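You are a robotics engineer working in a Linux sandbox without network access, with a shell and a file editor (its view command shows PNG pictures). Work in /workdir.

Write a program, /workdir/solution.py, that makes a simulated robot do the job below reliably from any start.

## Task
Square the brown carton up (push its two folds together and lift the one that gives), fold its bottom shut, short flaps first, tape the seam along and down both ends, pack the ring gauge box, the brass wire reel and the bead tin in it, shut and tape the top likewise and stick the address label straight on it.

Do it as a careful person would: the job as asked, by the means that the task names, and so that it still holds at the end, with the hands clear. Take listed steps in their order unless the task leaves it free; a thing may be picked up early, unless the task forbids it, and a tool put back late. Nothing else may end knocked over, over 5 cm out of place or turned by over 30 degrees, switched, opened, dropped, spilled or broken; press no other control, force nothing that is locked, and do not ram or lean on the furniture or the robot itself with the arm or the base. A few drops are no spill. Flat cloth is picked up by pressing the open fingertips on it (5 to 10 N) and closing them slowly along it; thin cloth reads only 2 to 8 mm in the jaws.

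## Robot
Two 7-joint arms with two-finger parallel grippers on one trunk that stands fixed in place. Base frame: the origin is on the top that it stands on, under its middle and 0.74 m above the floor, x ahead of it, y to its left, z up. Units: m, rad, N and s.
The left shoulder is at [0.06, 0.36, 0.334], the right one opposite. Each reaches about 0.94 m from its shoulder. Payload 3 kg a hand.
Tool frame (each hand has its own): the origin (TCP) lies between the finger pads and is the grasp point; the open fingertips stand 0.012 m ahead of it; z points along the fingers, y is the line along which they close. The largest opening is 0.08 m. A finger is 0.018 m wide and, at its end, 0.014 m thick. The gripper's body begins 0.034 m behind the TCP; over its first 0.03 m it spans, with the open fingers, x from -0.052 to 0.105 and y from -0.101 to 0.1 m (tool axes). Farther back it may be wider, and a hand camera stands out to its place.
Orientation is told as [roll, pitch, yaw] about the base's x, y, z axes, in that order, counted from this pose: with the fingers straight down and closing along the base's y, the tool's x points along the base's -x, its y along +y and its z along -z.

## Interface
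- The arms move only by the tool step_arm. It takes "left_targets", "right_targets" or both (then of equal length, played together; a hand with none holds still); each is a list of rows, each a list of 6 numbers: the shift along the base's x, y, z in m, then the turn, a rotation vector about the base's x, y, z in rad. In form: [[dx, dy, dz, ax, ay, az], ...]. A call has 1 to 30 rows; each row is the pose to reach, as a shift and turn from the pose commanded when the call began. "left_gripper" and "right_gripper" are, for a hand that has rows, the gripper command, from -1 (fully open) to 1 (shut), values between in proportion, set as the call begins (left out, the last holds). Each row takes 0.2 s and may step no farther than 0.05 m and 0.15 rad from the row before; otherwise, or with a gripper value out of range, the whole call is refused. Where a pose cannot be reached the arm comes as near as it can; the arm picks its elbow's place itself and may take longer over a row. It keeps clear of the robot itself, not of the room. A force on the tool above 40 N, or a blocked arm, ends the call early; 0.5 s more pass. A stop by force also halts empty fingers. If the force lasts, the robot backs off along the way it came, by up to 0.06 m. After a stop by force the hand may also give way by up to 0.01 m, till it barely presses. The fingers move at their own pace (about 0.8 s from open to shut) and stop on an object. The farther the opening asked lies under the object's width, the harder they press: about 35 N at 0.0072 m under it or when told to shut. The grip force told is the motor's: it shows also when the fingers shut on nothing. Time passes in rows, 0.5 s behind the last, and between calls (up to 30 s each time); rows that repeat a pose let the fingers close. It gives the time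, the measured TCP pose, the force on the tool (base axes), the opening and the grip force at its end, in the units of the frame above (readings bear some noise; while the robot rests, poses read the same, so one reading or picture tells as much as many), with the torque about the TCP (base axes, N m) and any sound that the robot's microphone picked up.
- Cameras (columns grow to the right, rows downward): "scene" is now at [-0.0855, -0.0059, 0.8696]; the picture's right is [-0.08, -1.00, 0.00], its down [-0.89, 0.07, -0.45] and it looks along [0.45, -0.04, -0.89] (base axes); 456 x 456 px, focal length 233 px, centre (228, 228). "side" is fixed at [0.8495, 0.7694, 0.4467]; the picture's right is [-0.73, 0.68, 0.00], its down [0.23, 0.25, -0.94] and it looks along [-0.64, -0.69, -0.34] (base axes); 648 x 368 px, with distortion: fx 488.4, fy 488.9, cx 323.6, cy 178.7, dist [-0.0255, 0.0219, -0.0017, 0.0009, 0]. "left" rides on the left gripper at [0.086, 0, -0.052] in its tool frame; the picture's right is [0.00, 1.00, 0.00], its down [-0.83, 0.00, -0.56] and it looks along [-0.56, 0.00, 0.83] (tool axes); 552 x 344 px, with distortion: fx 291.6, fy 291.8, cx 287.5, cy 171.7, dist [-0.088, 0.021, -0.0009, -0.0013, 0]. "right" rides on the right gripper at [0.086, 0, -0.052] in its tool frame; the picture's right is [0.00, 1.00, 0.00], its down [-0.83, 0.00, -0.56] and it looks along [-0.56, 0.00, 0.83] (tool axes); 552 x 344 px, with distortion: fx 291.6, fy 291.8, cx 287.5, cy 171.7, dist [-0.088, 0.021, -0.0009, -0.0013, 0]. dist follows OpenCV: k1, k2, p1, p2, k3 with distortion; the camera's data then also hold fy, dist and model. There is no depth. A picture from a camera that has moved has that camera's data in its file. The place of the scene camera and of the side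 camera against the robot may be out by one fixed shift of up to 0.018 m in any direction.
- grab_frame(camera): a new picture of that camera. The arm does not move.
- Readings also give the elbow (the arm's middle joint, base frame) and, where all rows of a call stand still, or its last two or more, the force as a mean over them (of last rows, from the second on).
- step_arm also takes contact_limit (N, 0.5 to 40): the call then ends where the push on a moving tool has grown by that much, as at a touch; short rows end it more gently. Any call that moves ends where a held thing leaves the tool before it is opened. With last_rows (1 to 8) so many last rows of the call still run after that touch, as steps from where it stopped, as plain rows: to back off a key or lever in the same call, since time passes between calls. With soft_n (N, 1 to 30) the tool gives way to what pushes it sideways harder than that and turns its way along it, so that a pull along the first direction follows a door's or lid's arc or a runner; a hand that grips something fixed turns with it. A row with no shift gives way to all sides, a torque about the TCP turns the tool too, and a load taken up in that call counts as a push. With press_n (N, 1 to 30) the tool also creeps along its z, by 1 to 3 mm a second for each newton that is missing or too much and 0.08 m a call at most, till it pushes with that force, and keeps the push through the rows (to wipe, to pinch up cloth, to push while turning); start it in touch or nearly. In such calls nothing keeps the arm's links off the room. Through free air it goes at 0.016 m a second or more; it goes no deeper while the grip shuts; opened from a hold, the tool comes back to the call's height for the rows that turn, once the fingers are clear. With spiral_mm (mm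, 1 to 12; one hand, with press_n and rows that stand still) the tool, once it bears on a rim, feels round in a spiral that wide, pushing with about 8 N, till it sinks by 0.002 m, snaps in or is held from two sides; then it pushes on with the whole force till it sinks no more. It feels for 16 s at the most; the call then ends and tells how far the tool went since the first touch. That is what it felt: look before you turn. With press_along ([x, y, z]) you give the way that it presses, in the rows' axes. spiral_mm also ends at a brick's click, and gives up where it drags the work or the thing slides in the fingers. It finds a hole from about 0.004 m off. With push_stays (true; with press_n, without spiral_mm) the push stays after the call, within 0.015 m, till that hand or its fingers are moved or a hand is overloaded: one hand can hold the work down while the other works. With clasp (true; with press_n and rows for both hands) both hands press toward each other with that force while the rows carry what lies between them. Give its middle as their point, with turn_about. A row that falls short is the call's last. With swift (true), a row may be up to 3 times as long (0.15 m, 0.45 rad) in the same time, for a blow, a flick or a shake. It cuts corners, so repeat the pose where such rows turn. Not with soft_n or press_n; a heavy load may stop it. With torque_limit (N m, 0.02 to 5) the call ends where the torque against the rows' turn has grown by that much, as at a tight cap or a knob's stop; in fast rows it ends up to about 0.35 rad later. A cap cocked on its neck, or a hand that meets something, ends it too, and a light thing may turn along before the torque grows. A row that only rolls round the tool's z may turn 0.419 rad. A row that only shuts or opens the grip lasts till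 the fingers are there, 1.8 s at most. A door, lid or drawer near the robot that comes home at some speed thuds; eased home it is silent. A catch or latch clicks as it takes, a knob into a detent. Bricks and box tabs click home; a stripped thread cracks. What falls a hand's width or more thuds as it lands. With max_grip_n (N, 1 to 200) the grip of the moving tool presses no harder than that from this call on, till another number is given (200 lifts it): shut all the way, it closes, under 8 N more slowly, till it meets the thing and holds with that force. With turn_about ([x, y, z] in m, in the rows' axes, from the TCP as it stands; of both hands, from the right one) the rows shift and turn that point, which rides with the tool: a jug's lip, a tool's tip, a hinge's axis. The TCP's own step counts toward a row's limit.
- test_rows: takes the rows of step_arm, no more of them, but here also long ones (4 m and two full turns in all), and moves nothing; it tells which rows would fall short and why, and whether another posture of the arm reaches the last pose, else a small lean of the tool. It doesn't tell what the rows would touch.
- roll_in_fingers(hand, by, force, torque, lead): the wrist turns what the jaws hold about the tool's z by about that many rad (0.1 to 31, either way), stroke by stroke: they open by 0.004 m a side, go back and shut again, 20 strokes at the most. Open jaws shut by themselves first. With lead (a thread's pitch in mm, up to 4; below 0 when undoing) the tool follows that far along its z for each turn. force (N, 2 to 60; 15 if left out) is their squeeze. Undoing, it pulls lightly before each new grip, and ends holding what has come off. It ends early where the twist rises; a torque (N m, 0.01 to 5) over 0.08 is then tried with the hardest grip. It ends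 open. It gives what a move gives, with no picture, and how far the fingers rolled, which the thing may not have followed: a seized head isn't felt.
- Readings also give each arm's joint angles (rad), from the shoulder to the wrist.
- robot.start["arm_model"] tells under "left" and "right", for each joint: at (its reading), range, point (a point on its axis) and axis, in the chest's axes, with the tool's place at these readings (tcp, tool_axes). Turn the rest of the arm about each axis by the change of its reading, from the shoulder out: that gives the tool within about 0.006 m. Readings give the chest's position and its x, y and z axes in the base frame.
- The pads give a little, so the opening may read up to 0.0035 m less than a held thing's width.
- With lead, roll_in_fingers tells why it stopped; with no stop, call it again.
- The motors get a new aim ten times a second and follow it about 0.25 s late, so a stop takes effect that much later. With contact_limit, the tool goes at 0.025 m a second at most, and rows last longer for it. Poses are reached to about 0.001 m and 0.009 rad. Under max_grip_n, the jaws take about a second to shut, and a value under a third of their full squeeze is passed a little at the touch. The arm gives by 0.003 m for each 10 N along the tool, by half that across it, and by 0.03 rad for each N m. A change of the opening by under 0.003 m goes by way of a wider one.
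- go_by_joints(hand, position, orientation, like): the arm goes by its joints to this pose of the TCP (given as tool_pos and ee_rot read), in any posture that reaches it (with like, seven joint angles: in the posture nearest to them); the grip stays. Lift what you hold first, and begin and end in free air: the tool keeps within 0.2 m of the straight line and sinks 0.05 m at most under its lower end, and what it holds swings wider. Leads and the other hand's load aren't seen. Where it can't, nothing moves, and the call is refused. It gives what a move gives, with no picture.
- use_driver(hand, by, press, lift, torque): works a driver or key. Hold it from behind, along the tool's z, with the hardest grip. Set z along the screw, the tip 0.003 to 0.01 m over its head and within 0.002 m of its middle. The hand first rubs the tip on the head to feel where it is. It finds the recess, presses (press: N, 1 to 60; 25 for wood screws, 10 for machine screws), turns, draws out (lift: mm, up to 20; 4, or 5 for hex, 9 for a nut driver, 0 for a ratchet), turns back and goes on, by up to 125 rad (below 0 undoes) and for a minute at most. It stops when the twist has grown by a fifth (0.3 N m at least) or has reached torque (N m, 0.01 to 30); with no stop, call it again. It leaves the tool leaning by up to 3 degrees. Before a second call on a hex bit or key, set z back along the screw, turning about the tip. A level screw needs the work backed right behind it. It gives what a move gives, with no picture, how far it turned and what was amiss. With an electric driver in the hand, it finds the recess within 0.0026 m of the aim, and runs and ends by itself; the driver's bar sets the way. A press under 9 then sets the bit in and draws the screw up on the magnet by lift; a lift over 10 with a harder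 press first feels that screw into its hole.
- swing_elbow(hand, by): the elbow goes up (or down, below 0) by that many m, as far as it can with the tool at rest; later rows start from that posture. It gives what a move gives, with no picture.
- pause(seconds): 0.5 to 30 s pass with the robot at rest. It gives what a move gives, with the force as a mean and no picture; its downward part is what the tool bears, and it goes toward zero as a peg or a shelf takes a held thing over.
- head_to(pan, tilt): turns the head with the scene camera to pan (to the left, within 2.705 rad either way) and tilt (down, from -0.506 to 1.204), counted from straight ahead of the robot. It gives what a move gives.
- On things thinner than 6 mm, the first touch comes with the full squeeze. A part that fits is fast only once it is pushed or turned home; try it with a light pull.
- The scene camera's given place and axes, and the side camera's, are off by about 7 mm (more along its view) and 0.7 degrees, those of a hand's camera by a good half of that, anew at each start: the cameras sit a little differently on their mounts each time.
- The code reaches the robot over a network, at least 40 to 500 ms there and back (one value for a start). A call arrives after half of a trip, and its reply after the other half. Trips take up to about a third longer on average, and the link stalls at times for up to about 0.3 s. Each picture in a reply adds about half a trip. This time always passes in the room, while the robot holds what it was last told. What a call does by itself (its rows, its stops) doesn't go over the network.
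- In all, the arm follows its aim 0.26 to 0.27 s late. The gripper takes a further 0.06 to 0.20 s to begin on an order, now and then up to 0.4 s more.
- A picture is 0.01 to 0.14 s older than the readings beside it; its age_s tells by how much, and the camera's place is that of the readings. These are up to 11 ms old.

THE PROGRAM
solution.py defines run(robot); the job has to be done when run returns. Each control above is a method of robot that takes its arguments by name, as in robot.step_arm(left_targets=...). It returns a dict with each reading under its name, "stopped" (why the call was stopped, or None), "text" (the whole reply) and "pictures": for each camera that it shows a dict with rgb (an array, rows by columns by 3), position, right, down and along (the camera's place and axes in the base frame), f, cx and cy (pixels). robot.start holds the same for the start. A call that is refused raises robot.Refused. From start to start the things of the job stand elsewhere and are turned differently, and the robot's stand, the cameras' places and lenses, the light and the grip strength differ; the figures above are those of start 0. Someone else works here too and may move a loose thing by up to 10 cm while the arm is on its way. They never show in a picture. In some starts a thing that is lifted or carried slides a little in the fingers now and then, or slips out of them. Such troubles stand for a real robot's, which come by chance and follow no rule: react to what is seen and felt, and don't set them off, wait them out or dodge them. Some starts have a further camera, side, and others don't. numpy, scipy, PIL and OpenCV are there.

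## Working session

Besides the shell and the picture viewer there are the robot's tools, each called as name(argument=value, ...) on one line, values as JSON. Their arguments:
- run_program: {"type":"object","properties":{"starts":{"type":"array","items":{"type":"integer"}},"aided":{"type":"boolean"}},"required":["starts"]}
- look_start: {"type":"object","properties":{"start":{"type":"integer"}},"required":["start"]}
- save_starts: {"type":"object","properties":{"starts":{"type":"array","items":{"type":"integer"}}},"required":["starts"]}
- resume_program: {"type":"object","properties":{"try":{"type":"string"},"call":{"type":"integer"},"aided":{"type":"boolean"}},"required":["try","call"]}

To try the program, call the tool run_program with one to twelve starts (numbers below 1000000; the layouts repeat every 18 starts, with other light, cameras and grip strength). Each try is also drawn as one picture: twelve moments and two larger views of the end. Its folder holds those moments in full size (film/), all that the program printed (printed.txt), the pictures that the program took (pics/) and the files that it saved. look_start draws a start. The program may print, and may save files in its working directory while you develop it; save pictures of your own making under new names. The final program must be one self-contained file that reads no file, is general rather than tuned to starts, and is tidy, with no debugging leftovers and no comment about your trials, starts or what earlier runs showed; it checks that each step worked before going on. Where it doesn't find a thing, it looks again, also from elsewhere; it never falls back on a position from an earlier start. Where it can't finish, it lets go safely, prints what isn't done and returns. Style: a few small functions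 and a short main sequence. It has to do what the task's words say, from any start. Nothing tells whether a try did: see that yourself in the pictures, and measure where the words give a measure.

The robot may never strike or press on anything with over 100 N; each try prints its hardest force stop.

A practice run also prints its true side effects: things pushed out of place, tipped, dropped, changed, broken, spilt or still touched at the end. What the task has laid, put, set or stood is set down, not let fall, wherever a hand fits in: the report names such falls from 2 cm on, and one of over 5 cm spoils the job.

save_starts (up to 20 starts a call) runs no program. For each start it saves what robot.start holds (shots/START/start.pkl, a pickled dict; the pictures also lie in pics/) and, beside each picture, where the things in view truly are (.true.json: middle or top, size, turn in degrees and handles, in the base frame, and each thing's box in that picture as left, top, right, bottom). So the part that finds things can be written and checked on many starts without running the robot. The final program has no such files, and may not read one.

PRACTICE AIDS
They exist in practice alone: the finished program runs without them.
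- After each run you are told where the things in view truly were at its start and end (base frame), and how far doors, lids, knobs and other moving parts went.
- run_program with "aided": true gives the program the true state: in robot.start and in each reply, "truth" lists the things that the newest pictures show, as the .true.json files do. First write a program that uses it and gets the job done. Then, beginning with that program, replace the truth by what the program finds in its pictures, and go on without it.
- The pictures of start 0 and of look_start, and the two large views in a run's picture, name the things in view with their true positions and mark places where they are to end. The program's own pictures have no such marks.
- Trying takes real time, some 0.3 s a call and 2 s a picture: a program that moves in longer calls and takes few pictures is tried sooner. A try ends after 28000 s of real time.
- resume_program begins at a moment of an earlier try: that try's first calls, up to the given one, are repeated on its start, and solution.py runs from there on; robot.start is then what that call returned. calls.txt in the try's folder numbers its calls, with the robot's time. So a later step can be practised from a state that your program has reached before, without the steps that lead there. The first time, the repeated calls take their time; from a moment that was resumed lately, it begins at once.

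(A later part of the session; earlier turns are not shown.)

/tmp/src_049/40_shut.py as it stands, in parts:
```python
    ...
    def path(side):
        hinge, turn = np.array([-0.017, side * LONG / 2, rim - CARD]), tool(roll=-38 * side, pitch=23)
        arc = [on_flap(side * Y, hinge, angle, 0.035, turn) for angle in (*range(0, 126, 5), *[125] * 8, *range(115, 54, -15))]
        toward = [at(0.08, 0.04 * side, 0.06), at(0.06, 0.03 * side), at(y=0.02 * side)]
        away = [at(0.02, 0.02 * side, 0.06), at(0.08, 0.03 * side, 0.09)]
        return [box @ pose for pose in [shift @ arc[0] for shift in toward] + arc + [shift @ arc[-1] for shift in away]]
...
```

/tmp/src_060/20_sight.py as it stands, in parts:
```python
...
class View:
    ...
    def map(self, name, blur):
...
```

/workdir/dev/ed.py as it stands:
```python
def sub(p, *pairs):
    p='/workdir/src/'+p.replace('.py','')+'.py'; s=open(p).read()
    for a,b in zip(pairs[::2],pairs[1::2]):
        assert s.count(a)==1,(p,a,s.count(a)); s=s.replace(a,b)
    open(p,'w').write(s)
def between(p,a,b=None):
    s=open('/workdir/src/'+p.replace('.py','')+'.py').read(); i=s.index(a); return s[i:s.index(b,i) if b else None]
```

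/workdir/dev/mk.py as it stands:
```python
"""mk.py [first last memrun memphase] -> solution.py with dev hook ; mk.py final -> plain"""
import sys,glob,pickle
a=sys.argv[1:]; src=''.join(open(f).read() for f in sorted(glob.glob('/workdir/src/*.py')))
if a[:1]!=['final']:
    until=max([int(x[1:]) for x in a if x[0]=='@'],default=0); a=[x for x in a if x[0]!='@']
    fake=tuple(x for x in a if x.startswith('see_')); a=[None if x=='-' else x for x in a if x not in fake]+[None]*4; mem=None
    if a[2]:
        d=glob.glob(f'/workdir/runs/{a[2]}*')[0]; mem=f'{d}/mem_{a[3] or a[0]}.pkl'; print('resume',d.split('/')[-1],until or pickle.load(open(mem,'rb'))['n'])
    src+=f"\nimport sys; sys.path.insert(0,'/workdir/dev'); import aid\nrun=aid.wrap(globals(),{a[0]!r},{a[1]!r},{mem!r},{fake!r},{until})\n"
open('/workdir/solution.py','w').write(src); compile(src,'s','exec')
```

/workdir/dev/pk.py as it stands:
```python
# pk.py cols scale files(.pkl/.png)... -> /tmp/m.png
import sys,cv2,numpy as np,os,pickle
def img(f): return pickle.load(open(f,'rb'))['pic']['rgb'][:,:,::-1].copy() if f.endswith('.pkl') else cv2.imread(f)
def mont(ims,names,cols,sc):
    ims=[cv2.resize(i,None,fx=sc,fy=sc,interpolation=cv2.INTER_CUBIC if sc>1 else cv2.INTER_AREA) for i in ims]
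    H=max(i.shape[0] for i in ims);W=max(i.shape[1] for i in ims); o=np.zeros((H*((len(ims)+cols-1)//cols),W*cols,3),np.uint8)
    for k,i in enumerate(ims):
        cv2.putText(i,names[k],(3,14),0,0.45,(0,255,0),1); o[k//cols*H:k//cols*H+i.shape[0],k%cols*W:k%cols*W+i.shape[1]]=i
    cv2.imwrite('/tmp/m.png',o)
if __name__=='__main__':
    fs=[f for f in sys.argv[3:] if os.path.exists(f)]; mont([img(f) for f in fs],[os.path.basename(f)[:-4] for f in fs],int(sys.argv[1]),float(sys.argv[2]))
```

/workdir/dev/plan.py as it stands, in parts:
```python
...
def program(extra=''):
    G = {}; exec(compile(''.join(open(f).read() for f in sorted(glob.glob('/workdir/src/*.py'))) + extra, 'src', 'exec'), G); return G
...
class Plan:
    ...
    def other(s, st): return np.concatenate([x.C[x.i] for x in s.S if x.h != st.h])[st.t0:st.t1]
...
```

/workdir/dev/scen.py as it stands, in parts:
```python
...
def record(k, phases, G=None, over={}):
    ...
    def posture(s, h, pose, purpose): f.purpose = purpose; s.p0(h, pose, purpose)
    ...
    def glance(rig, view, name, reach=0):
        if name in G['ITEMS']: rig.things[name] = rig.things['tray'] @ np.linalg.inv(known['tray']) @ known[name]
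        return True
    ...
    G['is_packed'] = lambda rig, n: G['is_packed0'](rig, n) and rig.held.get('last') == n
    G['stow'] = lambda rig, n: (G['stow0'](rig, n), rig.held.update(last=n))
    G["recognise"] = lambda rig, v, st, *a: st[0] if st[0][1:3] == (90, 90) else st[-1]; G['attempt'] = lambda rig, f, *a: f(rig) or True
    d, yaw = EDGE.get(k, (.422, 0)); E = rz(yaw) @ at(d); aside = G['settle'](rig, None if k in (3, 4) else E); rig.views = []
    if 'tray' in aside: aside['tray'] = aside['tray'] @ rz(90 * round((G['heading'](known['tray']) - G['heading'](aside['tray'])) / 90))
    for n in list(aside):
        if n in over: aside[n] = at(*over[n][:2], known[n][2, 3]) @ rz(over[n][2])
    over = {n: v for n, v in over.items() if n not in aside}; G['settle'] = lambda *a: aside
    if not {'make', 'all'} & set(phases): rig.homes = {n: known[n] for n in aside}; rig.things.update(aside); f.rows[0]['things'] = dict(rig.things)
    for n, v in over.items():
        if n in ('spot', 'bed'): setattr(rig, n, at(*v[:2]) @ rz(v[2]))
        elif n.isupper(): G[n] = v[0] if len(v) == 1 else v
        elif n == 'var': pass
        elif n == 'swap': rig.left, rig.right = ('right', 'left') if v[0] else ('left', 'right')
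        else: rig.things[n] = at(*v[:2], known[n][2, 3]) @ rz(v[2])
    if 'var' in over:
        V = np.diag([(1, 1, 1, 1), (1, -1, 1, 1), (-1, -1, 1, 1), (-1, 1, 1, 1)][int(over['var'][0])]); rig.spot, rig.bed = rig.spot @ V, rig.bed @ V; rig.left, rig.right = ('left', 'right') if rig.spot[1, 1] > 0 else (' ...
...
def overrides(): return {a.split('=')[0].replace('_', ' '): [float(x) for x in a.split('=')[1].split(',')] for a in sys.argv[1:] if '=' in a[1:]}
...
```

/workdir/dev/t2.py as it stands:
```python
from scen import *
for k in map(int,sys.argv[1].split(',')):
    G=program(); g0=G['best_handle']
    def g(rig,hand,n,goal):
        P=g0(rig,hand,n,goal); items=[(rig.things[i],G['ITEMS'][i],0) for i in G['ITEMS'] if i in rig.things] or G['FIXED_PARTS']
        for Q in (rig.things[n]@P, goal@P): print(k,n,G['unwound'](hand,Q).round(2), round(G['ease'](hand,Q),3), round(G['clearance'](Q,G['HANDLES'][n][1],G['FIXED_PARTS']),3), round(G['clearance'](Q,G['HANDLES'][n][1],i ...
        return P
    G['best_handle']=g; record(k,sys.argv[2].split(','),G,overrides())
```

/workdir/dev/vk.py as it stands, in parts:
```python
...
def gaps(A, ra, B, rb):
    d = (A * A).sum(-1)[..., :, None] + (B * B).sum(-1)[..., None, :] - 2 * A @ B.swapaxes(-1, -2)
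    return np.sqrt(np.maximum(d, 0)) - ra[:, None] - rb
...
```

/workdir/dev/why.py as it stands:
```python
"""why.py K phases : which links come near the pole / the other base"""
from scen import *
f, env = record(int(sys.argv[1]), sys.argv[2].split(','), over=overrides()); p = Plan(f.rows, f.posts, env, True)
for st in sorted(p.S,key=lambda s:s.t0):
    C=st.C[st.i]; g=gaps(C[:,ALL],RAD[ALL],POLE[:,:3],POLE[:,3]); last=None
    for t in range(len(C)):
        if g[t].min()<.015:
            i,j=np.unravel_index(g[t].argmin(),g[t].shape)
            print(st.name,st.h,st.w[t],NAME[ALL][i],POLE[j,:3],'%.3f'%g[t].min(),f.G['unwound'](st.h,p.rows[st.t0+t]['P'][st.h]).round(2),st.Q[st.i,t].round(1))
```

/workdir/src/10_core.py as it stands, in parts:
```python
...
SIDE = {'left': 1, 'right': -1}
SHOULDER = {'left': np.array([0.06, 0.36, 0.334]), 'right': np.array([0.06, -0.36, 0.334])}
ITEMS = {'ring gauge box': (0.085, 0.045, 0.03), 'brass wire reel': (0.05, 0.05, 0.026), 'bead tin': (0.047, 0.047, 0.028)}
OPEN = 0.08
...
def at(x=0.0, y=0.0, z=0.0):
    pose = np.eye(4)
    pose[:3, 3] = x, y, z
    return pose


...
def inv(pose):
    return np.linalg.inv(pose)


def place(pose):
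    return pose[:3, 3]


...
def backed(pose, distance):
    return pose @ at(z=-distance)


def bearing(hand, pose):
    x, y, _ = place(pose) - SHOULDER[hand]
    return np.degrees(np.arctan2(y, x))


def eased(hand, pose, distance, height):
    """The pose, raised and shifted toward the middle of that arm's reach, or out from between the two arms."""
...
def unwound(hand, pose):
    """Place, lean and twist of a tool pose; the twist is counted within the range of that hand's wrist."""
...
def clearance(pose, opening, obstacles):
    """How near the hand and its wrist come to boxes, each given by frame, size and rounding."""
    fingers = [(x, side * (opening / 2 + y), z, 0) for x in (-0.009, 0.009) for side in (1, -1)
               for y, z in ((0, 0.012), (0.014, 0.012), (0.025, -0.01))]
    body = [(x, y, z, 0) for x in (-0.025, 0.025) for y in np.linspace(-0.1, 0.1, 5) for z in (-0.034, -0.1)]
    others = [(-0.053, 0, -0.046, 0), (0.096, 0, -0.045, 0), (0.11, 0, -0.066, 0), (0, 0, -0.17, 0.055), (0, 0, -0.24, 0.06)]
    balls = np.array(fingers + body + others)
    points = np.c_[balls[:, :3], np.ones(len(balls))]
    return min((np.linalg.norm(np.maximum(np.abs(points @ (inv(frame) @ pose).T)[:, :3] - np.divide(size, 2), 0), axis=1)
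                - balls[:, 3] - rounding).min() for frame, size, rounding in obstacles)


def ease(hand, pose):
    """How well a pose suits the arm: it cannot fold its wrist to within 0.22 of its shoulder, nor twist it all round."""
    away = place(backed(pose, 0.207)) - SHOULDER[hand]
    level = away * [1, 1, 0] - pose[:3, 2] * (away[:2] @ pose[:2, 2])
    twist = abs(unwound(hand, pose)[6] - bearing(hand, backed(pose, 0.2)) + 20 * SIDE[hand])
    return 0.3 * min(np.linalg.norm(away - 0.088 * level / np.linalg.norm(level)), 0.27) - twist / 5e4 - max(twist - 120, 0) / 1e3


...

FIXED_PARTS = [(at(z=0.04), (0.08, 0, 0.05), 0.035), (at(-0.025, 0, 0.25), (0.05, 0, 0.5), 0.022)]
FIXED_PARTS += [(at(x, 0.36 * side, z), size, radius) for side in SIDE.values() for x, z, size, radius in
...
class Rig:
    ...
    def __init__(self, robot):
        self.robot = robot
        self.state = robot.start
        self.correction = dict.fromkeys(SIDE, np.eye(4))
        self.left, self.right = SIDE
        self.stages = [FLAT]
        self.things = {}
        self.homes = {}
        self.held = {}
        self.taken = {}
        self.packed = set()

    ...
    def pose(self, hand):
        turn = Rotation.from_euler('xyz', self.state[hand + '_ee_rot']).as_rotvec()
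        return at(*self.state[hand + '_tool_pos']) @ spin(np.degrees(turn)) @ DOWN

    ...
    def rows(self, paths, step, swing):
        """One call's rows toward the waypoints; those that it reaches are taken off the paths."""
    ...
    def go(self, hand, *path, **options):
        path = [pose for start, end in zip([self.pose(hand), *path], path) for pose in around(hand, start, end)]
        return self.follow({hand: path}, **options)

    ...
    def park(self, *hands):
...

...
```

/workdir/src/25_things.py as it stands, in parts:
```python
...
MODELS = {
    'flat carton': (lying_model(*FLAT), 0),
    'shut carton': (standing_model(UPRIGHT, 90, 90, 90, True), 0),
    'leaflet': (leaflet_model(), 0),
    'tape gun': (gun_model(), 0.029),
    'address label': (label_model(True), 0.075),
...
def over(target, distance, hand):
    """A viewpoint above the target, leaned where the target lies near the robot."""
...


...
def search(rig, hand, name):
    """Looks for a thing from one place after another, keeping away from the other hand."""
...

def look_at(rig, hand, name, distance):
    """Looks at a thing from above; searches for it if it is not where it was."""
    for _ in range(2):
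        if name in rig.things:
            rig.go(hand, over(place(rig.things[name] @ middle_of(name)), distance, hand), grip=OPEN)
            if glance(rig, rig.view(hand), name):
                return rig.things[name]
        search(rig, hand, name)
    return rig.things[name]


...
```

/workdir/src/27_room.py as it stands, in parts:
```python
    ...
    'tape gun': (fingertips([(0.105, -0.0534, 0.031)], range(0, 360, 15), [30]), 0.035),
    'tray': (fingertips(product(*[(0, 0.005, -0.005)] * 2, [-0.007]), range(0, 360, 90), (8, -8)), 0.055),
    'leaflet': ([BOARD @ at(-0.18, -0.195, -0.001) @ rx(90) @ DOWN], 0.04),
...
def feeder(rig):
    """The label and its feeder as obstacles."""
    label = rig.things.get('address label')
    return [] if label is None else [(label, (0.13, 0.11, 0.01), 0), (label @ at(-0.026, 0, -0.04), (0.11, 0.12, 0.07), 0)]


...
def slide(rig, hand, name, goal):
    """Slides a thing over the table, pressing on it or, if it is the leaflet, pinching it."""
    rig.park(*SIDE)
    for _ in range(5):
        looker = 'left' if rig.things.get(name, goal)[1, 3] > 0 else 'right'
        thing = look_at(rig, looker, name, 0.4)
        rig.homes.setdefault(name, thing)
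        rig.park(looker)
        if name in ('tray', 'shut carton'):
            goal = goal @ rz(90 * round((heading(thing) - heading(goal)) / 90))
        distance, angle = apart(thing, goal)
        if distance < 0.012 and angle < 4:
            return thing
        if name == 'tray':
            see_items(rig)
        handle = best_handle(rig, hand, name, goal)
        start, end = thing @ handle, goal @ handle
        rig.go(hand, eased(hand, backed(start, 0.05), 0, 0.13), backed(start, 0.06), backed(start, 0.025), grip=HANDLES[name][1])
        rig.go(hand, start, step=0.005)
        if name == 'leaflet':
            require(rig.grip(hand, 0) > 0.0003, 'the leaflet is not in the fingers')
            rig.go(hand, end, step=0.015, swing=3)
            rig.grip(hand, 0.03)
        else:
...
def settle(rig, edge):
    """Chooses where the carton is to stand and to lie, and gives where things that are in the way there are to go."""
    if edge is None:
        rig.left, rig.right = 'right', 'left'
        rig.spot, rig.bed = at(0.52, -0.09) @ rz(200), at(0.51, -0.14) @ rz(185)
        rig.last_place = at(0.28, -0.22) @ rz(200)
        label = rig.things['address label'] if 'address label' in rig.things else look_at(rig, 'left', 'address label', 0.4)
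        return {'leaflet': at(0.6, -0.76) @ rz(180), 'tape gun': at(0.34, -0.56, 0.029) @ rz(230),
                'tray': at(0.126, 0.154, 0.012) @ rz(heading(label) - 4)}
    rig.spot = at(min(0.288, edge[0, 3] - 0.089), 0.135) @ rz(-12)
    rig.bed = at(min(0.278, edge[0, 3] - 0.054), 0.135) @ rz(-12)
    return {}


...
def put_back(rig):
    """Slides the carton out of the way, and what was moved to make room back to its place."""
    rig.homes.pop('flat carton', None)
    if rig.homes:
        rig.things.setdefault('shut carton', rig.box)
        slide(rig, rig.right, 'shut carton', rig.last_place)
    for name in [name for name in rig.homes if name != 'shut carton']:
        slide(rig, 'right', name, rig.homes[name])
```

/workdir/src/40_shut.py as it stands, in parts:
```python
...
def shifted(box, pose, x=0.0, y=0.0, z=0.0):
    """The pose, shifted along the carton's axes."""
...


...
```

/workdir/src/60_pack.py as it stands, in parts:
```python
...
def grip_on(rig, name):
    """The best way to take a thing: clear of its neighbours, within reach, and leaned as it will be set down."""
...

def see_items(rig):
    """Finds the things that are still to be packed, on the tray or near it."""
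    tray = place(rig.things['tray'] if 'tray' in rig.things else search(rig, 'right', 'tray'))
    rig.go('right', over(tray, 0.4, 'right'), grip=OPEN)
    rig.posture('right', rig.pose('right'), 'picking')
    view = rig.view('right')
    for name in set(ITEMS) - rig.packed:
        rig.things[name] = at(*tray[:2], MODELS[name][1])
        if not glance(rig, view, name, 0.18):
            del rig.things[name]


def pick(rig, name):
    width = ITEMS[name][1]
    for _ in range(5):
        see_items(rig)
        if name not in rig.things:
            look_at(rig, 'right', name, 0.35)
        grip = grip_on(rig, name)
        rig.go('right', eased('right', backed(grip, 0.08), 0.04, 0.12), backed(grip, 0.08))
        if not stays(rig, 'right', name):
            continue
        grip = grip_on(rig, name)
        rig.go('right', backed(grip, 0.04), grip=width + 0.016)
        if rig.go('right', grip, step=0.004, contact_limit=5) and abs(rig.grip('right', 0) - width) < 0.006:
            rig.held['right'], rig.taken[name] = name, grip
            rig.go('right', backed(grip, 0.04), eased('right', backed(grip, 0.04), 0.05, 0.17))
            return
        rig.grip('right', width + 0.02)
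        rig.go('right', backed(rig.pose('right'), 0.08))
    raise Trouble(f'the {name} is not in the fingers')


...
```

View /tmp/m.png

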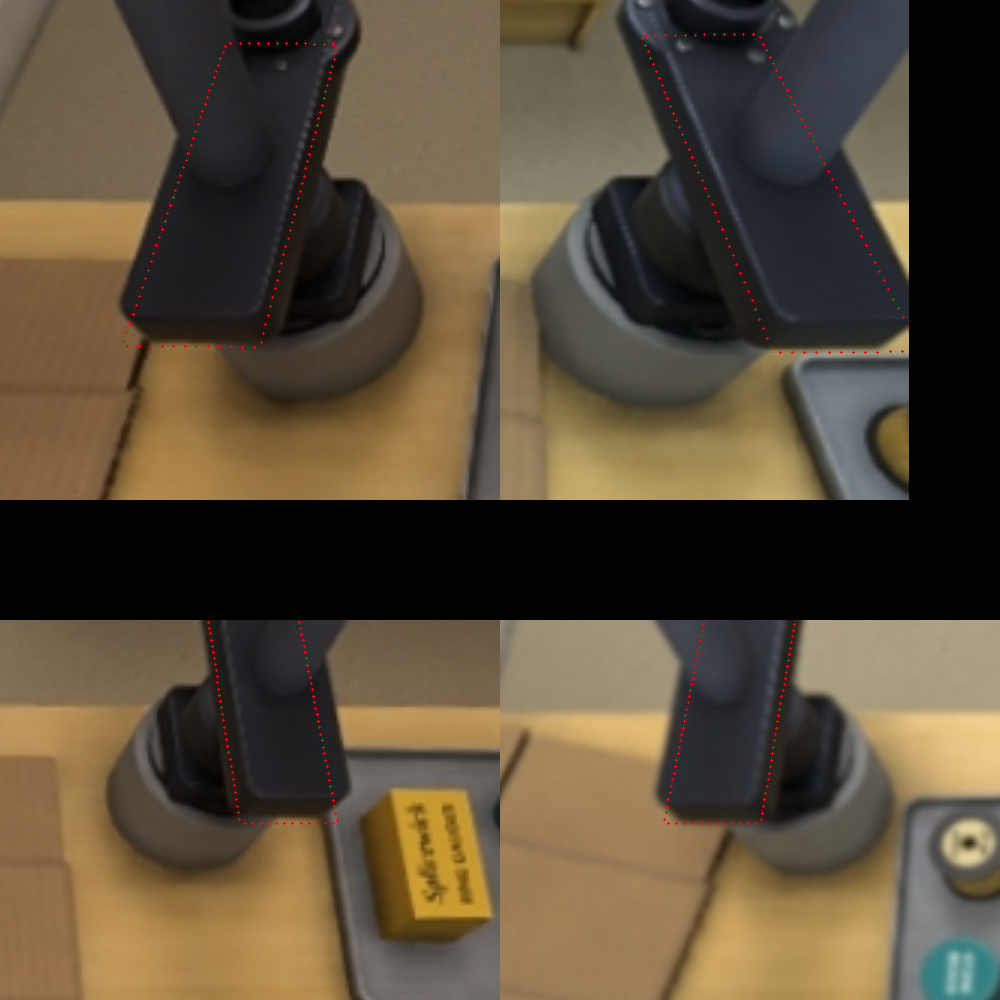

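```bash
cd /workdir/dev; cat > /tmp/e.py <<'E'
import sys; sys.path.insert(0,'/workdir/dev')
from ed import *
sub('10_core',"[(at(z=0.04), (0.08, 0, 0.05), 0.035), (at(-0.025, 0, 0.25), (0.05, 0, 0.5), 0.022)]",
"[(at(), (0, 0, 0.03), 0.05), (at(-0.03, 0, 0.095), (0.19, 0.04, 0.018), 0.006), (at(-0.025, 0, 0.25), (0.05, 0, 0.5), 0.022)]",
"for y in np.linspace(-0.1, 0.1, 5) for z in (-0.034, -0.1)]","for y in np.linspace(-0.1, 0.1, 5) for z in (-0.034, -0.067, -0.1)]")
E
python /tmp/e.py; cat > t7.py <<'E'
from scen import *
for k in map(int,sys.argv[1].split(',')):
    G=program(); g0=G['grip_on']; seen=set()
    def g(rig,n):
        P=g0(rig,n); o=G['ITEMS'][n][1]+.016
        if n not in seen: print(k,n,G['unwound']('right',P).round(2),'ease',round(G['ease']('right',P),3),[round(float(min(G['clearance'](Q,o,ob) for Q in (P,G['backed'](P,.05)))),3) for ob in (G['FIXED_PARTS'][:3],G['FIXED_PARTS'][3:],G['feeder'](rig),[(rig.things[i],G['ITEMS'][i],0) for i in G['ITEMS'] if i!=n and i in rig.things] or G['feeder'](rig))]); seen.add(n)
        return P
    G['grip_on']=g; record(k,['pack'],G,overrides())
E
python t7.py 3,4,0,1,2,6,7,8,9,10,11,12,13,14,15,16,17; cd ..; python dev/mk.py
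```

```text
3 ring gauge box [ 0.11  0.11  0.03  1.4  19.95 -0.   -4.  ] ease 0.079 [0.023, 0.053, 0.029, 0.016]
3 brass wire reel [  0.17   0.19   0.03   3.62  13.52  -0.   -15.  ] ease 0.079 [0.098, 0.037, 0.012, 0.045]
3 bead tin [  0.09   0.2    0.03  17.32 -10.     0.   240.  ] ease 0.069 [0.036, 0.011, 0.036, 0.036]
4 ring gauge box [  0.13   0.2    0.03  10.42  30.26  -0.   -19.  ] ease 0.079 [0.087, 0.014, 0.03, 0.017]
4 brass wire reel [ 0.07  0.13  0.03 -5.18 19.32  0.   15.  ] ease 0.079 [0.023, 0.024, 0.035, 0.022]
4 bead tin [  0.15   0.1    0.03  -3.62 -13.52   0.   165.  ] ease 0.08 [0.015, 0.034, 0.019, 0.019]
0 ring gauge box [  0.36  -0.15   0.03 -19.63  -3.82   0.   101.  ] ease 0.08 [0.201, 0.171, 0.11, 0.016]
0 brass wire reel [  0.27  -0.11   0.03 -19.32   5.18   0.    75.  ] ease 0.081 [0.115, 0.15, 0.023, 0.033]
0 bead tin [  0.28  -0.2    0.03 -17.32  10.     0.    60.  ] ease 0.081 [0.172, 0.104, 0.046, 0.046]
1 ring gauge box [ 0.31 -0.15  0.03  1.4  19.95 -0.   -4.  ] ease 0.08 [0.205, 0.157, 0.098, 0.016]
1 brass wire reel [  0.28  -0.23   0.03 -18.38  18.38   0.    45.  ] ease 0.081 [0.195, 0.082, 0.056, 0.012]
1 bead tin [ 0.36 -0.24  0.03 -5.66  5.66  0.   45.  ] ease 0.081 [0.263, 0.136, 0.133, 0.133]
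2 ring gauge box [  0.3   -0.22   0.03 -36.87  -9.19   0.   104.  ] ease 0.08 [0.162, 0.081, 0.043, 0.015]
2 brass wire reel [  0.21  -0.19   0.03 -19.    32.91   0.    30.  ] ease 0.08 [0.121, 0.075, 0.012, 0.011]
2 bead tin [  0.23  -0.28   0.03 -19.    32.91   0.    30.  ] ease 0.077 [0.197, 0.037, 0.033, 0.033]
6 ring gauge box [  0.27  -0.23   0.03 -28.51  14.53   0.    63.  ] ease 0.081 [0.17, 0.093, 0.065, 0.017]
6 brass wire reel [  0.22  -0.14   0.03 -22.52  13.     0.    60.  ] ease 0.081 [0.088, 0.094, 0.016, 0.048]
6 bead tin [  0.18  -0.22   0.03 -19.    32.91   0.    30.  ] ease 0.074 [0.123, 0.036, 0.018, 0.018]
7 ring gauge box [  0.27  -0.28   0.03 -16.96  27.14   0.    32.  ] ease 0.08 [0.228, 0.064, 0.07, 0.017]
7 brass wire reel [  0.27  -0.18   0.03 -17.32  10.     0.    60.  ] ease 0.081 [0.154, 0.098, 0.032, 0.031]
7 bead tin [ 0.2  -0.23  0.03 -9.84 36.71  0.   15.  ] ease 0.075 [0.15, 0.047, 0.027, 0.027]
8 ring gauge box [  0.19  -0.21   0.03 -37.03   8.55   0.    77.  ] ease 0.078 [0.077, 0.054, 0.0, 0.013]
8 brass wire reel [  0.26  -0.26   0.03 -22.63  22.63   0.    45.  ] ease 0.081 [0.203, 0.072, 0.046, 0.014]
8 bead tin [ 0.28 -0.17  0.03 -9.9   9.9   0.   45.  ] ease 0.08 [0.16, 0.098, 0.056, 0.056]
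9 ring gauge box [  0.23  -0.14   0.03 -19.92   1.74   0.    85.  ] ease 0.08 [0.084, 0.113, 0.0, 0.015]
9 brass wire reel [  0.31  -0.18   0.03 -17.32  10.     0.    60.  ] ease 0.081 [0.187, 0.138, 0.077, 0.024]
9 bead tin [ 0.32 -0.09  0.03 -7.73  2.07  0.   75.  ] ease 0.081 [0.159, 0.188, 0.092, 0.092]
10 ring gauge box [  0.25  -0.21   0.03 -33.24 -18.42   0.   119.  ] ease 0.071 [0.094, 0.047, 0.011, 0.013]
10 brass wire reel [  0.34  -0.19   0.03 -19.32   5.18   0.    75.  ] ease 0.081 [0.211, 0.156, 0.098, 0.017]
10 bead tin [ 0.3  -0.12  0.03 -6.93  4.    0.   60.  ] ease 0.081 [0.149, 0.145, 0.06, 0.06]
11 ring gauge box [  0.19  -0.2    0.03  20.14  32.23  -0.   -32.  ] ease 0.061 [0.172, 0.01, 0.071, 0.015]
11 brass wire reel [  0.28  -0.16   0.03 -10.    17.32   0.    30.  ] ease 0.08 [0.164, 0.123, 0.114, 0.014]
11 bead tin [  0.21  -0.11   0.03 -12.12   7.     0.    60.  ] ease 0.08 [0.067, 0.1, 0.014, 0.014]
12 ring gauge box [ 0.2  -0.11  0.03 -0.91 25.98  0.    2.  ] ease 0.08 [0.11, 0.103, 0.051, 0.015]
12 brass wire reel [  0.18  -0.19   0.03 -26.87  26.87   0.    45.  ] ease 0.08 [0.097, 0.054, 0.01, 0.009]
12 bead tin [  0.26  -0.19   0.03 -22.52  13.     0.    60.  ] ease 0.081 [0.15, 0.096, 0.063, 0.063]
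13 ring gauge box [  0.2   -0.09   0.03   9.89  30.43  -0.   -18.  ] ease 0.079 [0.095, 0.101, 0.088, 0.016]
13 brass wire reel [  0.15  -0.16   0.03 -19.    32.91   0.    30.  ] ease 0.08 [0.062, 0.074, 0.042, 0.009]
13 bead tin [  0.23  -0.19   0.03 -30.91   8.28   0.    75.  ] ease 0.081 [0.105, 0.087, 0.047, 0.047]
14 ring gauge box [  0.23  -0.2    0.03 -27.71  16.     0.    60.  ] ease 0.081 [0.127, 0.08, 0.0, 0.015]
14 brass wire reel [  0.29  -0.27   0.03 -13.    22.52   0.    30.  ] ease 0.081 [0.229, 0.077, 0.088, 0.018]
14 bead tin [ 0.33 -0.19  0.03 -6.93  4.    0.   60.  ] ease 0.081 [0.214, 0.137, 0.092, 0.092]
15 ring gauge box [  0.21  -0.19   0.03 -37.03   8.55   0.    77.  ] ease 0.081 [0.08, 0.081, 0.0, 0.013]
15 brass wire reel [  0.28  -0.24   0.03 -18.38  18.38   0.    45.  ] ease 0.081 [0.203, 0.086, 0.062, 0.018]
15 bead tin [ 0.3  -0.16  0.03 -6.93  4.    0.   60.  ] ease 0.081 [0.167, 0.124, 0.06, 0.06]
16 ring gauge box [  0.3   -0.14   0.03 -19.13   5.85   0.    73.  ] ease 0.081 [0.153, 0.16, 0.106, 0.016]
16 brass wire reel [ 0.24 -0.06  0.03 -7.73  2.07  0.   75.  ] ease 0.081 [0.069, 0.151, 0.044, 0.051]
16 bead tin [  0.21  -0.14   0.03 -25.11   6.73   0.    75.  ] ease 0.081 [0.067, 0.099, 0.016, 0.016]
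17 ring gauge box [  0.25  -0.15   0.03 -19.92   1.74   0.    85.  ] ease 0.081 [0.102, 0.123, 0.002, 0.016]
17 brass wire reel [  0.33  -0.18   0.03 -17.32  10.     0.    60.  ] ease 0.081 [0.206, 0.151, 0.092, 0.024]
17 bead tin [ 0.34 -0.1   0.03 -6.93  4.    0.   60.  ] ease 0.081 [0.177, 0.186, 0.097, 0.097]
```

```bash
cd /workdir/dev; cat > /tmp/e.py <<'E'
import sys; sys.path.insert(0,'/workdir/dev')
from ed import *
sub('10_core',"""    return min((np.linalg.norm(np.maximum(np.abs(points @ (inv(frame) @ pose).T)[:, :3] - np.divide(size, 2), 0), axis=1)
                - balls[:, 3] - rounding).min() for frame, size, rounding in obstacles)
""","""    gaps = []
    for frame, size, rounding in obstacles:
        outside = np.abs(points @ (inv(frame) @ pose).T)[:, :3] - np.divide(size, 2)
        gaps.append(np.linalg.norm(np.maximum(outside, 0), axis=1) + np.minimum(outside.max(axis=1), 0) - balls[:, 3] - rounding)
    return np.min(gaps)
""")
sub('27_room',"[(label, (0.13, 0.11, 0.01), 0), (label @ at(-0.026, 0, -0.04), (0.11, 0.12, 0.07), 0)]","[(label @ at(x, 0, -0.04), (length, width, 0.085), 0) for x, length, width in ((0, 0.114, 0.076), (-0.026, 0.115, 0.118))]")
E
python /tmp/e.py; python t7.py 3,4,0,1,2,6,7,8,9,10,11,12,13,14,15,16,17 | awk '/\[.*(-0\.|0\.00|0\.0,).*\]$/' | grep -E '\] ease.*(-0\.|0\.00|0\.0[],])';  python t2.py 3,4 make | grep 'tray'; python pk.py 2 1.0 ../runs/060_start139/p*_stick_right.pkl
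```

```text
8 ring gauge box [  0.19  -0.21   0.03 -37.03   8.55   0.    77.  ] ease 0.078 [0.077, 0.054, -0.02, 0.013]
9 ring gauge box [  0.23  -0.14   0.03 -31.88   2.79   0.    85.  ] ease 0.081 [0.074, 0.129, 0.001, 0.015]
12 brass wire reel [  0.18  -0.19   0.03 -26.87  26.87   0.    45.  ] ease 0.08 [0.097, 0.054, 0.028, 0.009]
13 brass wire reel [  0.15  -0.16   0.03 -19.    32.91   0.    30.  ] ease 0.08 [0.062, 0.074, 0.045, 0.009]
14 ring gauge box [  0.23  -0.2    0.03 -32.91  19.     0.    60.  ] ease 0.081 [0.127, 0.089, 0.009, 0.013]
15 ring gauge box [  0.21  -0.19   0.03 -37.03   8.55   0.    77.  ] ease 0.081 [0.08, 0.081, -0.019, 0.013]
3 tray [ 0.06  0.18  0.02  8.   -0.14  0.   89.  ] 0.081 0.027 0.0
3 tray [ 0.13  0.16  0.02  7.98 -0.56  0.   86.  ] 0.081 0.056 0.002
4 tray [ 0.08  0.15  0.02  8.    0.14 -0.   91.  ] 0.081 0.023 -0.0
4 tray [ 0.12  0.15  0.02  7.56 -2.6   0.   71.  ] 0.08 0.026 -0.001
```

View /tmp/m.png

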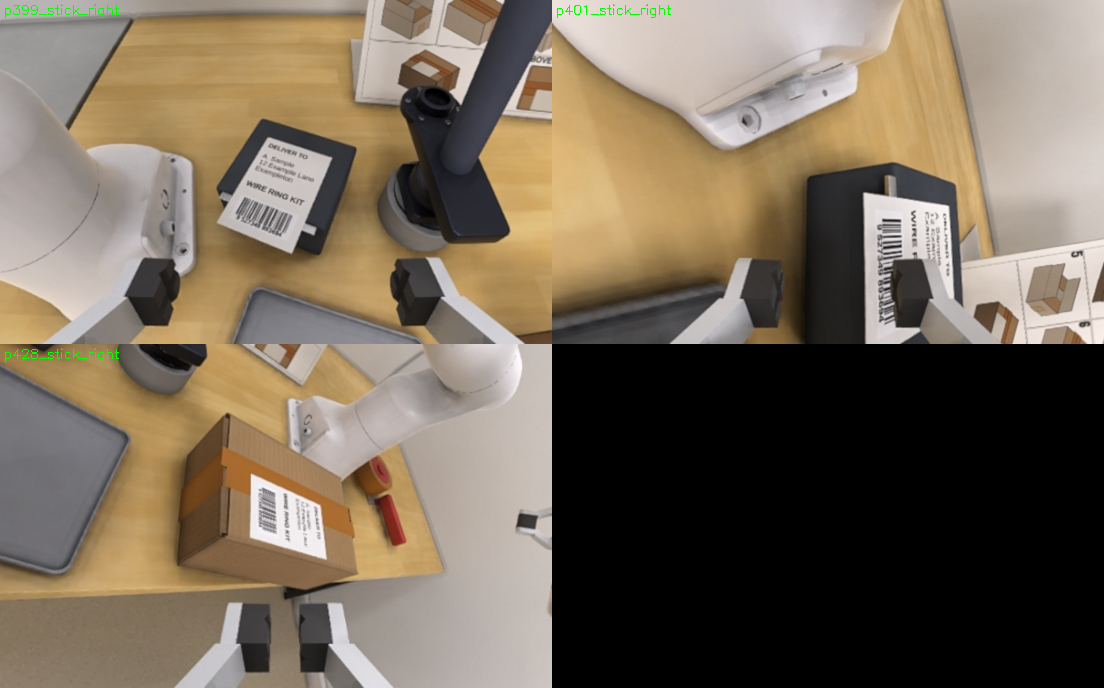

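```bash
cd /workdir/dev; cat > /tmp/e.py <<'E'
import sys; sys.path.insert(0,'/workdir/dev')
from ed import *
sub('10_core','''    """How well a pose suits the arm: it cannot fold its wrist to within 0.22 of its shoulder, nor twist it all round."""
    away = place(backed(pose, 0.207)) - SHOULDER[hand]
    level = away * [1, 1, 0] - pose[:3, 2] * (away[:2] @ pose[:2, 2])
    twist = abs(unwound(hand, pose)[6] - bearing(hand, backed(pose, 0.2)) + 20 * SIDE[hand])
    return 0.3 * min(np.linalg.norm(away - 0.088 * level / np.linalg.norm(level)), 0.27) - twist / 5e4 - max(twist - 120, 0) / 1e3
''','''    """How well a pose suits the arm: its wrist should keep away from its shoulder and the head's post, and not twist far."""
    flange = place(backed(pose, 0.207))
    away = flange - SHOULDER[hand]
    level = away * [1, 1, 0] - pose[:3, 2] * (away[:2] @ pose[:2, 2])
    wrist = flange - 0.088 * level / np.linalg.norm(level)
    room = 0.3 * min(np.linalg.norm(wrist - SHOULDER[hand]), 0.27) + min(np.hypot(wrist[0] + 0.025, wrist[1]), 0.105)
    twist = abs(unwound(hand, pose)[6] - bearing(hand, flange) + 20 * SIDE[hand])
    return room - twist / 5e4 - max(twist - 120, 0) / 1e3
''')
sub('27_room',"product(*[(0, 0.005, -0.005)] * 2, [-0.007])","product(*[(0, 0.005, -0.005, 0.015, -0.015, 0.035, -0.035)] * 2, [-0.007])",
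"""    if rig.homes:
        rig.things""","""    if rig.last_place is not None:
        rig.things""",
"at(0.126, 0.154, 0.012)","at(0.124, 0.157, 0.012)",
'''"""Slides the carton out of the way, and what was moved to make room back to its place."""''','''"""Slides what was moved to make room back to its place, and first the carton out of its way."""''')
sub('10_core',"        self.homes = {}\n","        self.homes = {}\n        self.last_place = None\n")
sub('60_pack',"""        grip = grip_on(rig, name)
        rig.go('right', eased(""","""        grip = grip_on(rig, name)
        if clearance(grip, width, feeder(rig)) < 0.004 and 'tray' not in rig.homes:
            slide(rig, 'right', 'tray', shifted(rig.things['address label'], rig.things['tray'], 0.04))
            continue
        rig.go('right', eased(""")
E
python /tmp/e.py; python t2.py 3,4,8,9,15 make,pack,put | grep 'tray'; python t7.py 8,9,15,17; python scen.py 3,4,8,9,15 make,pack,put | sed 's/\[.*\] //'
```

```text
Traceback (most recent call last):
  File "/workdir/dev/t2.py", line 8, in <module>
    G['best_handle']=g; record(k,sys.argv[2].split(','),G,overrides())
                        ~~~~~~^^^^^^^^^^^^^^^^^^^^^^^^^^^^^^^^^^^^^^^^
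  File "/workdir/dev/scen.py", line 51, in record
    rig.stages = [first.get(p, S(R, 90, 90, 90, True))]; rig.box = rig.bed if len(rig.stages[0]) == 2 else rig.spot; steps[p](rig)
                                                                                                                     ~~~~~~~~^^^^^
  File "src", line 750, in make_room
  File "src", line 712, in slide
  File "/workdir/dev/t2.py", line 5, in g
    P=g0(rig,hand,n,goal); items=[(rig.things[i],G['ITEMS'][i],0) for i in G['ITEMS'] if i in rig.things] or G['FIXED_PARTS']
  File "src", line 694, in best_handle
  File "src", line 693, in merit
  File "src", line 171, in ease
  File "src", line 107, in bearing
  File "src", line 80, in place
IndexError: too many indices for array: array is 1-dimensional, but 2 were indexed
Traceback (most recent call last):
  File "/workdir/dev/t7.py", line 8, in <module>
    G['grip_on']=g; record(k,['pack'],G,overrides())
                    ~~~~~~^^^^^^^^^^^^^^^^^^^^^^^^^^
  File "/workdir/dev/scen.py", line 51, in record
    rig.stages = [first.get(p, S(R, 90, 90, 90, True))]; rig.box = rig.bed if len(rig.stages[0]) == 2 else rig.spot; steps[p](rig)
                                                                                                                     ~~~~~~~~^^^^^
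  File "src", line 1201, in pack
  File "src", line 1157, in pick
  File "/workdir/dev/t7.py", line 5, in g
    P=g0(rig,n); o=G['ITEMS'][n][1]+.016
  File "src", line 1136, in grip_on
  File "src", line 1135, in merit
  File "src", line 171, in ease
  File "src", line 107, in bearing
  File "src", line 80, in place
IndexError: too many indices for array: array is 1-dimensional, but 2 were indexed
Traceback (most recent call last):
  File "/workdir/dev/scen.py", line 76, in <module>
    f, env = record(int(k), sys.argv[2].split(','), over=overrides()); plans.append(Plan(f.rows, f.posts, env, '-o' not in sys.argv))
             ~~~~~~^^^^^^^^^^^^^^^^^^^^^^^^^^^^^^^^^^^^^^^^^^^^^^^^^^
  File "/workdir/dev/scen.py", line 51, in record
    rig.stages = [first.get(p, S(R, 90, 90, 90, True))]; rig.box = rig.bed if len(rig.stages[0]) == 2 else rig.spot; steps[p](rig)
                                                                                                                     ~~~~~~~~^^^^^
  File "src", line 750, in make_room
  File "src", line 712, in slide
  File "src", line 694, in best_handle
  File "src", line 693, in merit
  File "src", line 171, in ease
  File "src", line 107, in bearing
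  File "src", line 80, in place
IndexError: too many indices for array: array is 1-dimensional, but 2 were indexed
```

```bash
cd /workdir/dev; sed -i 's/- bearing(hand, flange) + 20/- bearing(hand, at(*flange)) + 20/' ../src/10_core.py; python t2.py 3,4,8,9,15 make,pack,put | grep 'tray'; python t7.py 8,9,15,17; python scen.py 3,4,8,9,15 make,pack,put | sed 's/\[.*\] //'
```

```text
3 tray [ 0.07  0.17  0.02  8.   -0.14  0.   89.  ] 0.186 0.032 0.005
3 tray [ 0.14  0.16  0.02  7.98 -0.56  0.   86.  ] 0.186 0.061 -0.001
3 tray [ 0.12  0.17  0.02  7.98 -0.56  0.   86.  ] 0.186 0.04 0.04
3 tray [ 0.05  0.19  0.02  8.   -0.14  0.   89.  ] 0.186 0.018 0.018
4 tray [ 0.07  0.16  0.02  8.    0.14 -0.   91.  ] 0.185 0.022 0.008
4 tray [ 0.11  0.17  0.02  7.56 -2.6   0.   71.  ] 0.185 0.035 -0.007
4 tray [  0.13   0.14   0.02   2.6    7.56  -0.   -19.  ] 0.184 0.029 0.029
4 tray [ 0.1   0.14  0.02 -0.14  8.    0.    1.  ] 0.184 0.023 0.023
8 tray [ 0.28 -0.21  0.02 -7.79  1.8   0.   77.  ] 0.172 0.089 0.008
8 tray [ 0.32 -0.21  0.02 -7.79  1.8   0.   77.  ] 0.181 0.117 -0.004
8 tray [ 0.33 -0.18  0.02 -7.79  1.8   0.   77.  ] 0.186 0.142 0.142
8 tray [ 0.29 -0.18  0.02 -7.79  1.8   0.   77.  ] 0.178 0.117 0.117
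9 tray [ 0.32 -0.14  0.02  7.97 -0.7   0.   85.  ] 0.185 0.15 0.01
9 tray [ 0.36 -0.12  0.02  7.97 -0.7   0.   85.  ] 0.185 0.184 -0.003
9 tray [ 0.29 -0.08  0.02 -7.97  0.7   0.   85.  ] 0.186 0.127 0.127
9 tray [ 0.26 -0.09  0.02 -7.97  0.7   0.   85.  ] 0.186 0.092 0.092
15 tray [ 0.3  -0.19  0.02 -7.79  1.8   0.   77.  ] 0.179 0.116 0.008
15 tray [ 0.34 -0.19  0.02 -7.79  1.8   0.   77.  ] 0.186 0.143 -0.004
15 tray [ 0.35 -0.16  0.02 -7.79  1.8   0.   77.  ] 0.186 0.169 0.169
15 tray [ 0.31 -0.16  0.02 -7.79  1.8   0.   77.  ] 0.186 0.143 0.143
8 ring gauge box [  0.19  -0.21   0.03 -37.03   8.55   0.    77.  ] ease 0.183 [0.077, 0.054, -0.02, 0.013]
8 brass wire reel [  0.3   -0.26   0.03 -18.38  18.38   0.    45.  ] ease 0.186 [0.231, 0.1, 0.094, 0.018]
8 bead tin [ 0.32 -0.17  0.03 -6.93  4.    0.   60.  ] ease 0.186 [0.195, 0.133, 0.089, 0.089]
9 ring gauge box [  0.23  -0.14   0.03 -31.88   2.79   0.    85.  ] ease 0.186 [0.074, 0.129, 0.001, 0.015]
9 brass wire reel [  0.35  -0.16   0.03 -17.32  10.     0.    60.  ] ease 0.186 [0.214, 0.177, 0.125, 0.024]
9 bead tin [ 0.36 -0.08  0.03 -7.73  2.07  0.   75.  ] ease 0.186 [0.191, 0.226, 0.14, 0.14]
15 ring gauge box [  0.21  -0.19   0.03 -37.03   8.55   0.    77.  ] ease 0.186 [0.08, 0.081, -0.019, 0.013]
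15 brass wire reel [  0.32  -0.24   0.03 -14.14  14.14   0.    45.  ] ease 0.186 [0.232, 0.114, 0.107, 0.022]
15 bead tin [ 0.34 -0.16  0.03 -6.93  4.    0.   60.  ] ease 0.186 [0.201, 0.159, 0.108, 0.108]
17 ring gauge box [  0.25  -0.15   0.03 -19.92   1.74   0.    85.  ] ease 0.186 [0.102, 0.123, 0.01, 0.016]
17 brass wire reel [  0.33  -0.18   0.03 -17.32  10.     0.    60.  ] ease 0.186 [0.206, 0.151, 0.1, 0.024]
17 bead tin [ 0.34 -0.1   0.03 -6.93  4.    0.   60.  ] ease 0.186 [0.177, 0.186, 0.108, 0.108]
3 park R env=-0.052@slide:slid+27
3 picking R env=-0.008@slide:slid+26
3 park L arms=0.024@pick:pick+10 cross=-0.002@pick:pick+15
3 picking R arms=0.024@pick:pick+10 cross=-0.002@pick:pick+15
3 total 44.4
4 park R env=-0.051@slide:slid+21
4 picking R pole=0.002@slide:slid+17
4 picking R pole=0.002@pick:pick+15
4 total 36.1
8 picking R lim4=-0.020@slide:slid+17 sv=0.031@slide:slid+17 err=-0.006@slide:slid+27
8 picking R lim4=0.051@slide:slid+27 sv=0.040@slide:slid+26
8 total 28.7
9 picking R lim4=0.063@slide:slid+17 sv=0.027@slide:slid+17 err=-0.007@slide:slid+17
9 total 27.4
15 picking R lim4=0.062@slide:slid+17 sv=0.040@slide:slid+18
15 total 24.3
```

```bash
cd /workdir/dev; cat > /tmp/e.py <<'E'
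import sys; sys.path.insert(0,'/workdir/dev')
from ed import *
sub('27_room',"""        rig.homes.setdefault(name, thing)
        rig.park(looker)
""","""        rig.homes.setdefault(name, (hand, thing))
        if name == 'tray':
            find_items(rig, rig.view(looker))
        rig.park(looker)
""","""        if name == 'tray':
            see_items(rig)
""","",
"""    for name in [name for name in rig.homes if name != 'shut carton']:
        slide(rig, 'right', name, rig.homes[name])
""","""    for name, (hand, home) in list(rig.homes.items()):
        if 'carton' not in name:
            slide(rig, hand, name, home)
""","    rig.homes.pop('flat carton', None)\n","")
sub('60_pack','''def see_items(rig):
    """Finds the things that are still to be packed, on the tray or near it."""
    tray = place(rig.things['tray'] if 'tray' in rig.things else search(rig, 'right', 'tray'))
    rig.go('right', over(tray, 0.4, 'right'), grip=OPEN)
    rig.posture('right', rig.pose('right'), 'picking')
    view = rig.view('right')
    for name in set(ITEMS) - rig.packed:
        rig.things[name] = at(*tray[:2], MODELS[name][1])
        if not glance(rig, view, name, 0.18):
            del rig.things[name]
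''','''def see_items(rig):
    tray = rig.things['tray'] if 'tray' in rig.things else search(rig, 'right', 'tray')
    rig.go('right', over(place(tray), 0.4, 'right'), grip=OPEN)
    rig.posture('right', rig.pose('right'), 'picking')
    find_items(rig, rig.view('right'))
''',"slide(rig, 'right', 'tray', shifted(rig.things['address label'], rig.things['tray'], 0.04))","slide(rig, 'left', 'tray', shifted(rig.things['address label'], rig.things['tray'], 0.04))")
sub('25_things',"def look_at(rig,",'''def find_items(rig, view):
    """Finds the things that are still to be packed, on the tray or near it."""
    for name in set(ITEMS) - rig.packed:
        rig.things[name] = at(*place(rig.things['tray'])[:2], MODELS[name][1])
        if not glance(rig, view, name, 0.18):
            del rig.things[name]


def look_at(rig,''')
E
python /tmp/e.py; sed -i "s/rig.homes = {n: known\[n\] for n in aside}/rig.homes = {n: ('right', known[n]) for n in aside}/" scen.py; cat >> why.py <<'E'
    A=st.C[st.i]; B=p.other(st); g=gaps(A[:,ALL],RAD[ALL],B,RAD)
    for t in range(len(A)):
        if g[t].min()<.03:
            i,j=np.unravel_index(g[t].argmin(),g[t].shape)
            print(st.name,st.h,st.w[t],NAME[ALL][i],NAME[j],'%.3f'%g[t].min(),f.G['unwound'](st.h,p.rows[st.t0+t]['P'][st.h]).round(2),st.Q[st.i,t].round(1))
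E
python scen.py 3,4,8,9,15 make,pack,put | sed 's/\[.*\] //'; python why.py 3 make,pack; python t7.py 3,4
```

```text
3 park R env=-0.052@slide:slid+27
3 park R env=-0.008@slide:slid+26
3 park L arms=0.024@pick:pick+10 cross=-0.002@pick:pick+15
3 picking R arms=0.024@pick:pick+10 cross=-0.002@pick:pick+15
3 total 44.4
4 park R env=-0.051@slide:slid+21
4 park R pole=0.002@slide:slid+17
4 picking R pole=0.002@pick:pick+15
4 park R lim7=0.039@slide:slid+18
4 total 37.2
8 total 22.4
9 total 21.8
15 total 22.2
picking right pick:pick+15 hand [0.06 0.   0.09] 0.009 [ 0.11  0.11  0.03  1.4  19.95 -0.   -4.  ] [0.9 0.5 0.5 2.4 0.4 0.4 1.1]
picking right pick:pick+15 hand [0.06 0.   0.09] 0.009 [ 0.11  0.11  0.03  1.4  19.95 -0.   -4.  ] [0.9 0.5 0.5 2.4 0.4 0.4 1.1]
picking right pick:pick+10 hand l2 0.028 [  0.21   0.18   0.24  10.05   3.36  -0.   199.02] [ 0.6  0.1  0.7  2.3  0.   0.6 -2.2]
picking right pick:pick+10 hand l2 0.021 [  0.2    0.18   0.24  10.35   1.88  -0.   204.88] [ 0.6  0.1  0.7  2.3  0.   0.6 -2.3]
picking right pick:pick+10 hand l2 0.016 [  0.2    0.18   0.24  10.65   0.4   -0.   210.73] [ 0.6  0.1  0.7  2.3 -0.   0.6 -2.4]
picking right pick:pick+10 hand l2 0.012 [  0.2    0.18   0.24  10.94  -1.08   0.   216.59] [ 0.6  0.1  0.7  2.3 -0.1  0.6 -2.4]
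picking right pick:pick+10 hand l2 0.011 [  0.2    0.18   0.23  11.24  -2.56   0.   222.44] [ 0.6  0.1  0.7  2.3 -0.1  0.6 -2.5]
picking right pick:pick+10 hand l2 0.011 [  0.2    0.18   0.23  11.53  -4.04   0.   228.29] [ 0.6  0.1  0.7  2.3 -0.2  0.5 -2.5]
picking right pick:pick+10 hand l2 0.013 [  0.2    0.18   0.23  11.83  -5.52   0.   234.15] [ 0.6  0.1  0.7  2.3 -0.2  0.5 -2.6]
picking right pick:pick+10 hand l2 0.017 [  0.19   0.18   0.23  12.12  -7.     0.   240.  ] [ 0.6  0.1  0.7  2.3 -0.3  0.5 -2.6]
picking right pick:pick+10 hand l2 0.024 [  0.17   0.18   0.21  12.12  -7.     0.   240.  ] [ 0.6  0.2  0.7  2.3 -0.4  0.5 -2.5]
picking right pick:pick+10 l7b l2 0.024 [  0.12   0.18   0.16  12.12  -7.     0.   240.  ] [ 0.8  0.3  0.6  2.3 -0.6  0.4 -2.2]
picking right pick:pick+10 l7b l2 0.027 [  0.1    0.18   0.13  12.12  -7.     0.   240.  ] [ 0.9  0.3  0.6  2.3 -0.8  0.4 -2.1]
picking right pick:pick+14 cam base 0.013 [  0.08   0.19   0.07  12.12  -7.     0.   240.  ] [ 1.   0.5  0.4  2.3 -1.   0.3 -1.9]
picking right pick:pick+15 cam base 0.002 [  0.08   0.2    0.05  12.12  -7.     0.   240.  ] [ 1.1  0.6  0.4  2.2 -1.1  0.3 -1.8]
picking right pick:pick+15 cam base -0.002 [  0.08   0.2    0.03  12.12  -7.     0.   240.  ] [ 1.1  0.6  0.3  2.2 -1.1  0.3 -1.8]
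picking right pick:pick+15 cam base -0.002 [  0.08   0.2    0.03  12.12  -7.     0.   240.  ] [ 1.1  0.6  0.3  2.2 -1.1  0.3 -1.8]
picking right pick:pick+17 cam base 0.013 [  0.08   0.19   0.07  12.12  -7.     0.   240.  ] [ 1.   0.5  0.4  2.3 -1.   0.3 -1.9]
picking right pick:pick+17 hand l2 0.026 [  0.21   0.19   0.21  12.12  -7.     0.   240.  ] [ 0.6  0.2  0.7  2.3 -0.4  0.5 -2.6]
3 ring gauge box [ 0.11  0.11  0.03  1.4  19.95 -0.   -4.  ] ease 0.184 [0.021, 0.05, 0.036, 0.016]
3 brass wire reel [  0.17   0.19   0.03   5.18  19.32  -0.   -15.  ] ease 0.184 [0.1, 0.038, 0.021, 0.044]
3 bead tin [  0.08   0.2    0.03  12.12  -7.     0.   240.  ] ease 0.174 [0.066, 0.004, 0.059, 0.059]
4 ring gauge box [  0.13   0.2    0.03  10.42  30.26  -0.   -19.  ] ease 0.184 [0.089, 0.011, 0.044, 0.017]
4 brass wire reel [ 0.07  0.13  0.03 -5.18 19.32  0.   15.  ] ease 0.184 [0.022, 0.02, 0.046, 0.022]
4 bead tin [  0.15   0.11   0.03  -5.66  -5.66   0.   135.  ] ease 0.185 [0.022, 0.029, 0.012, 0.012]
```

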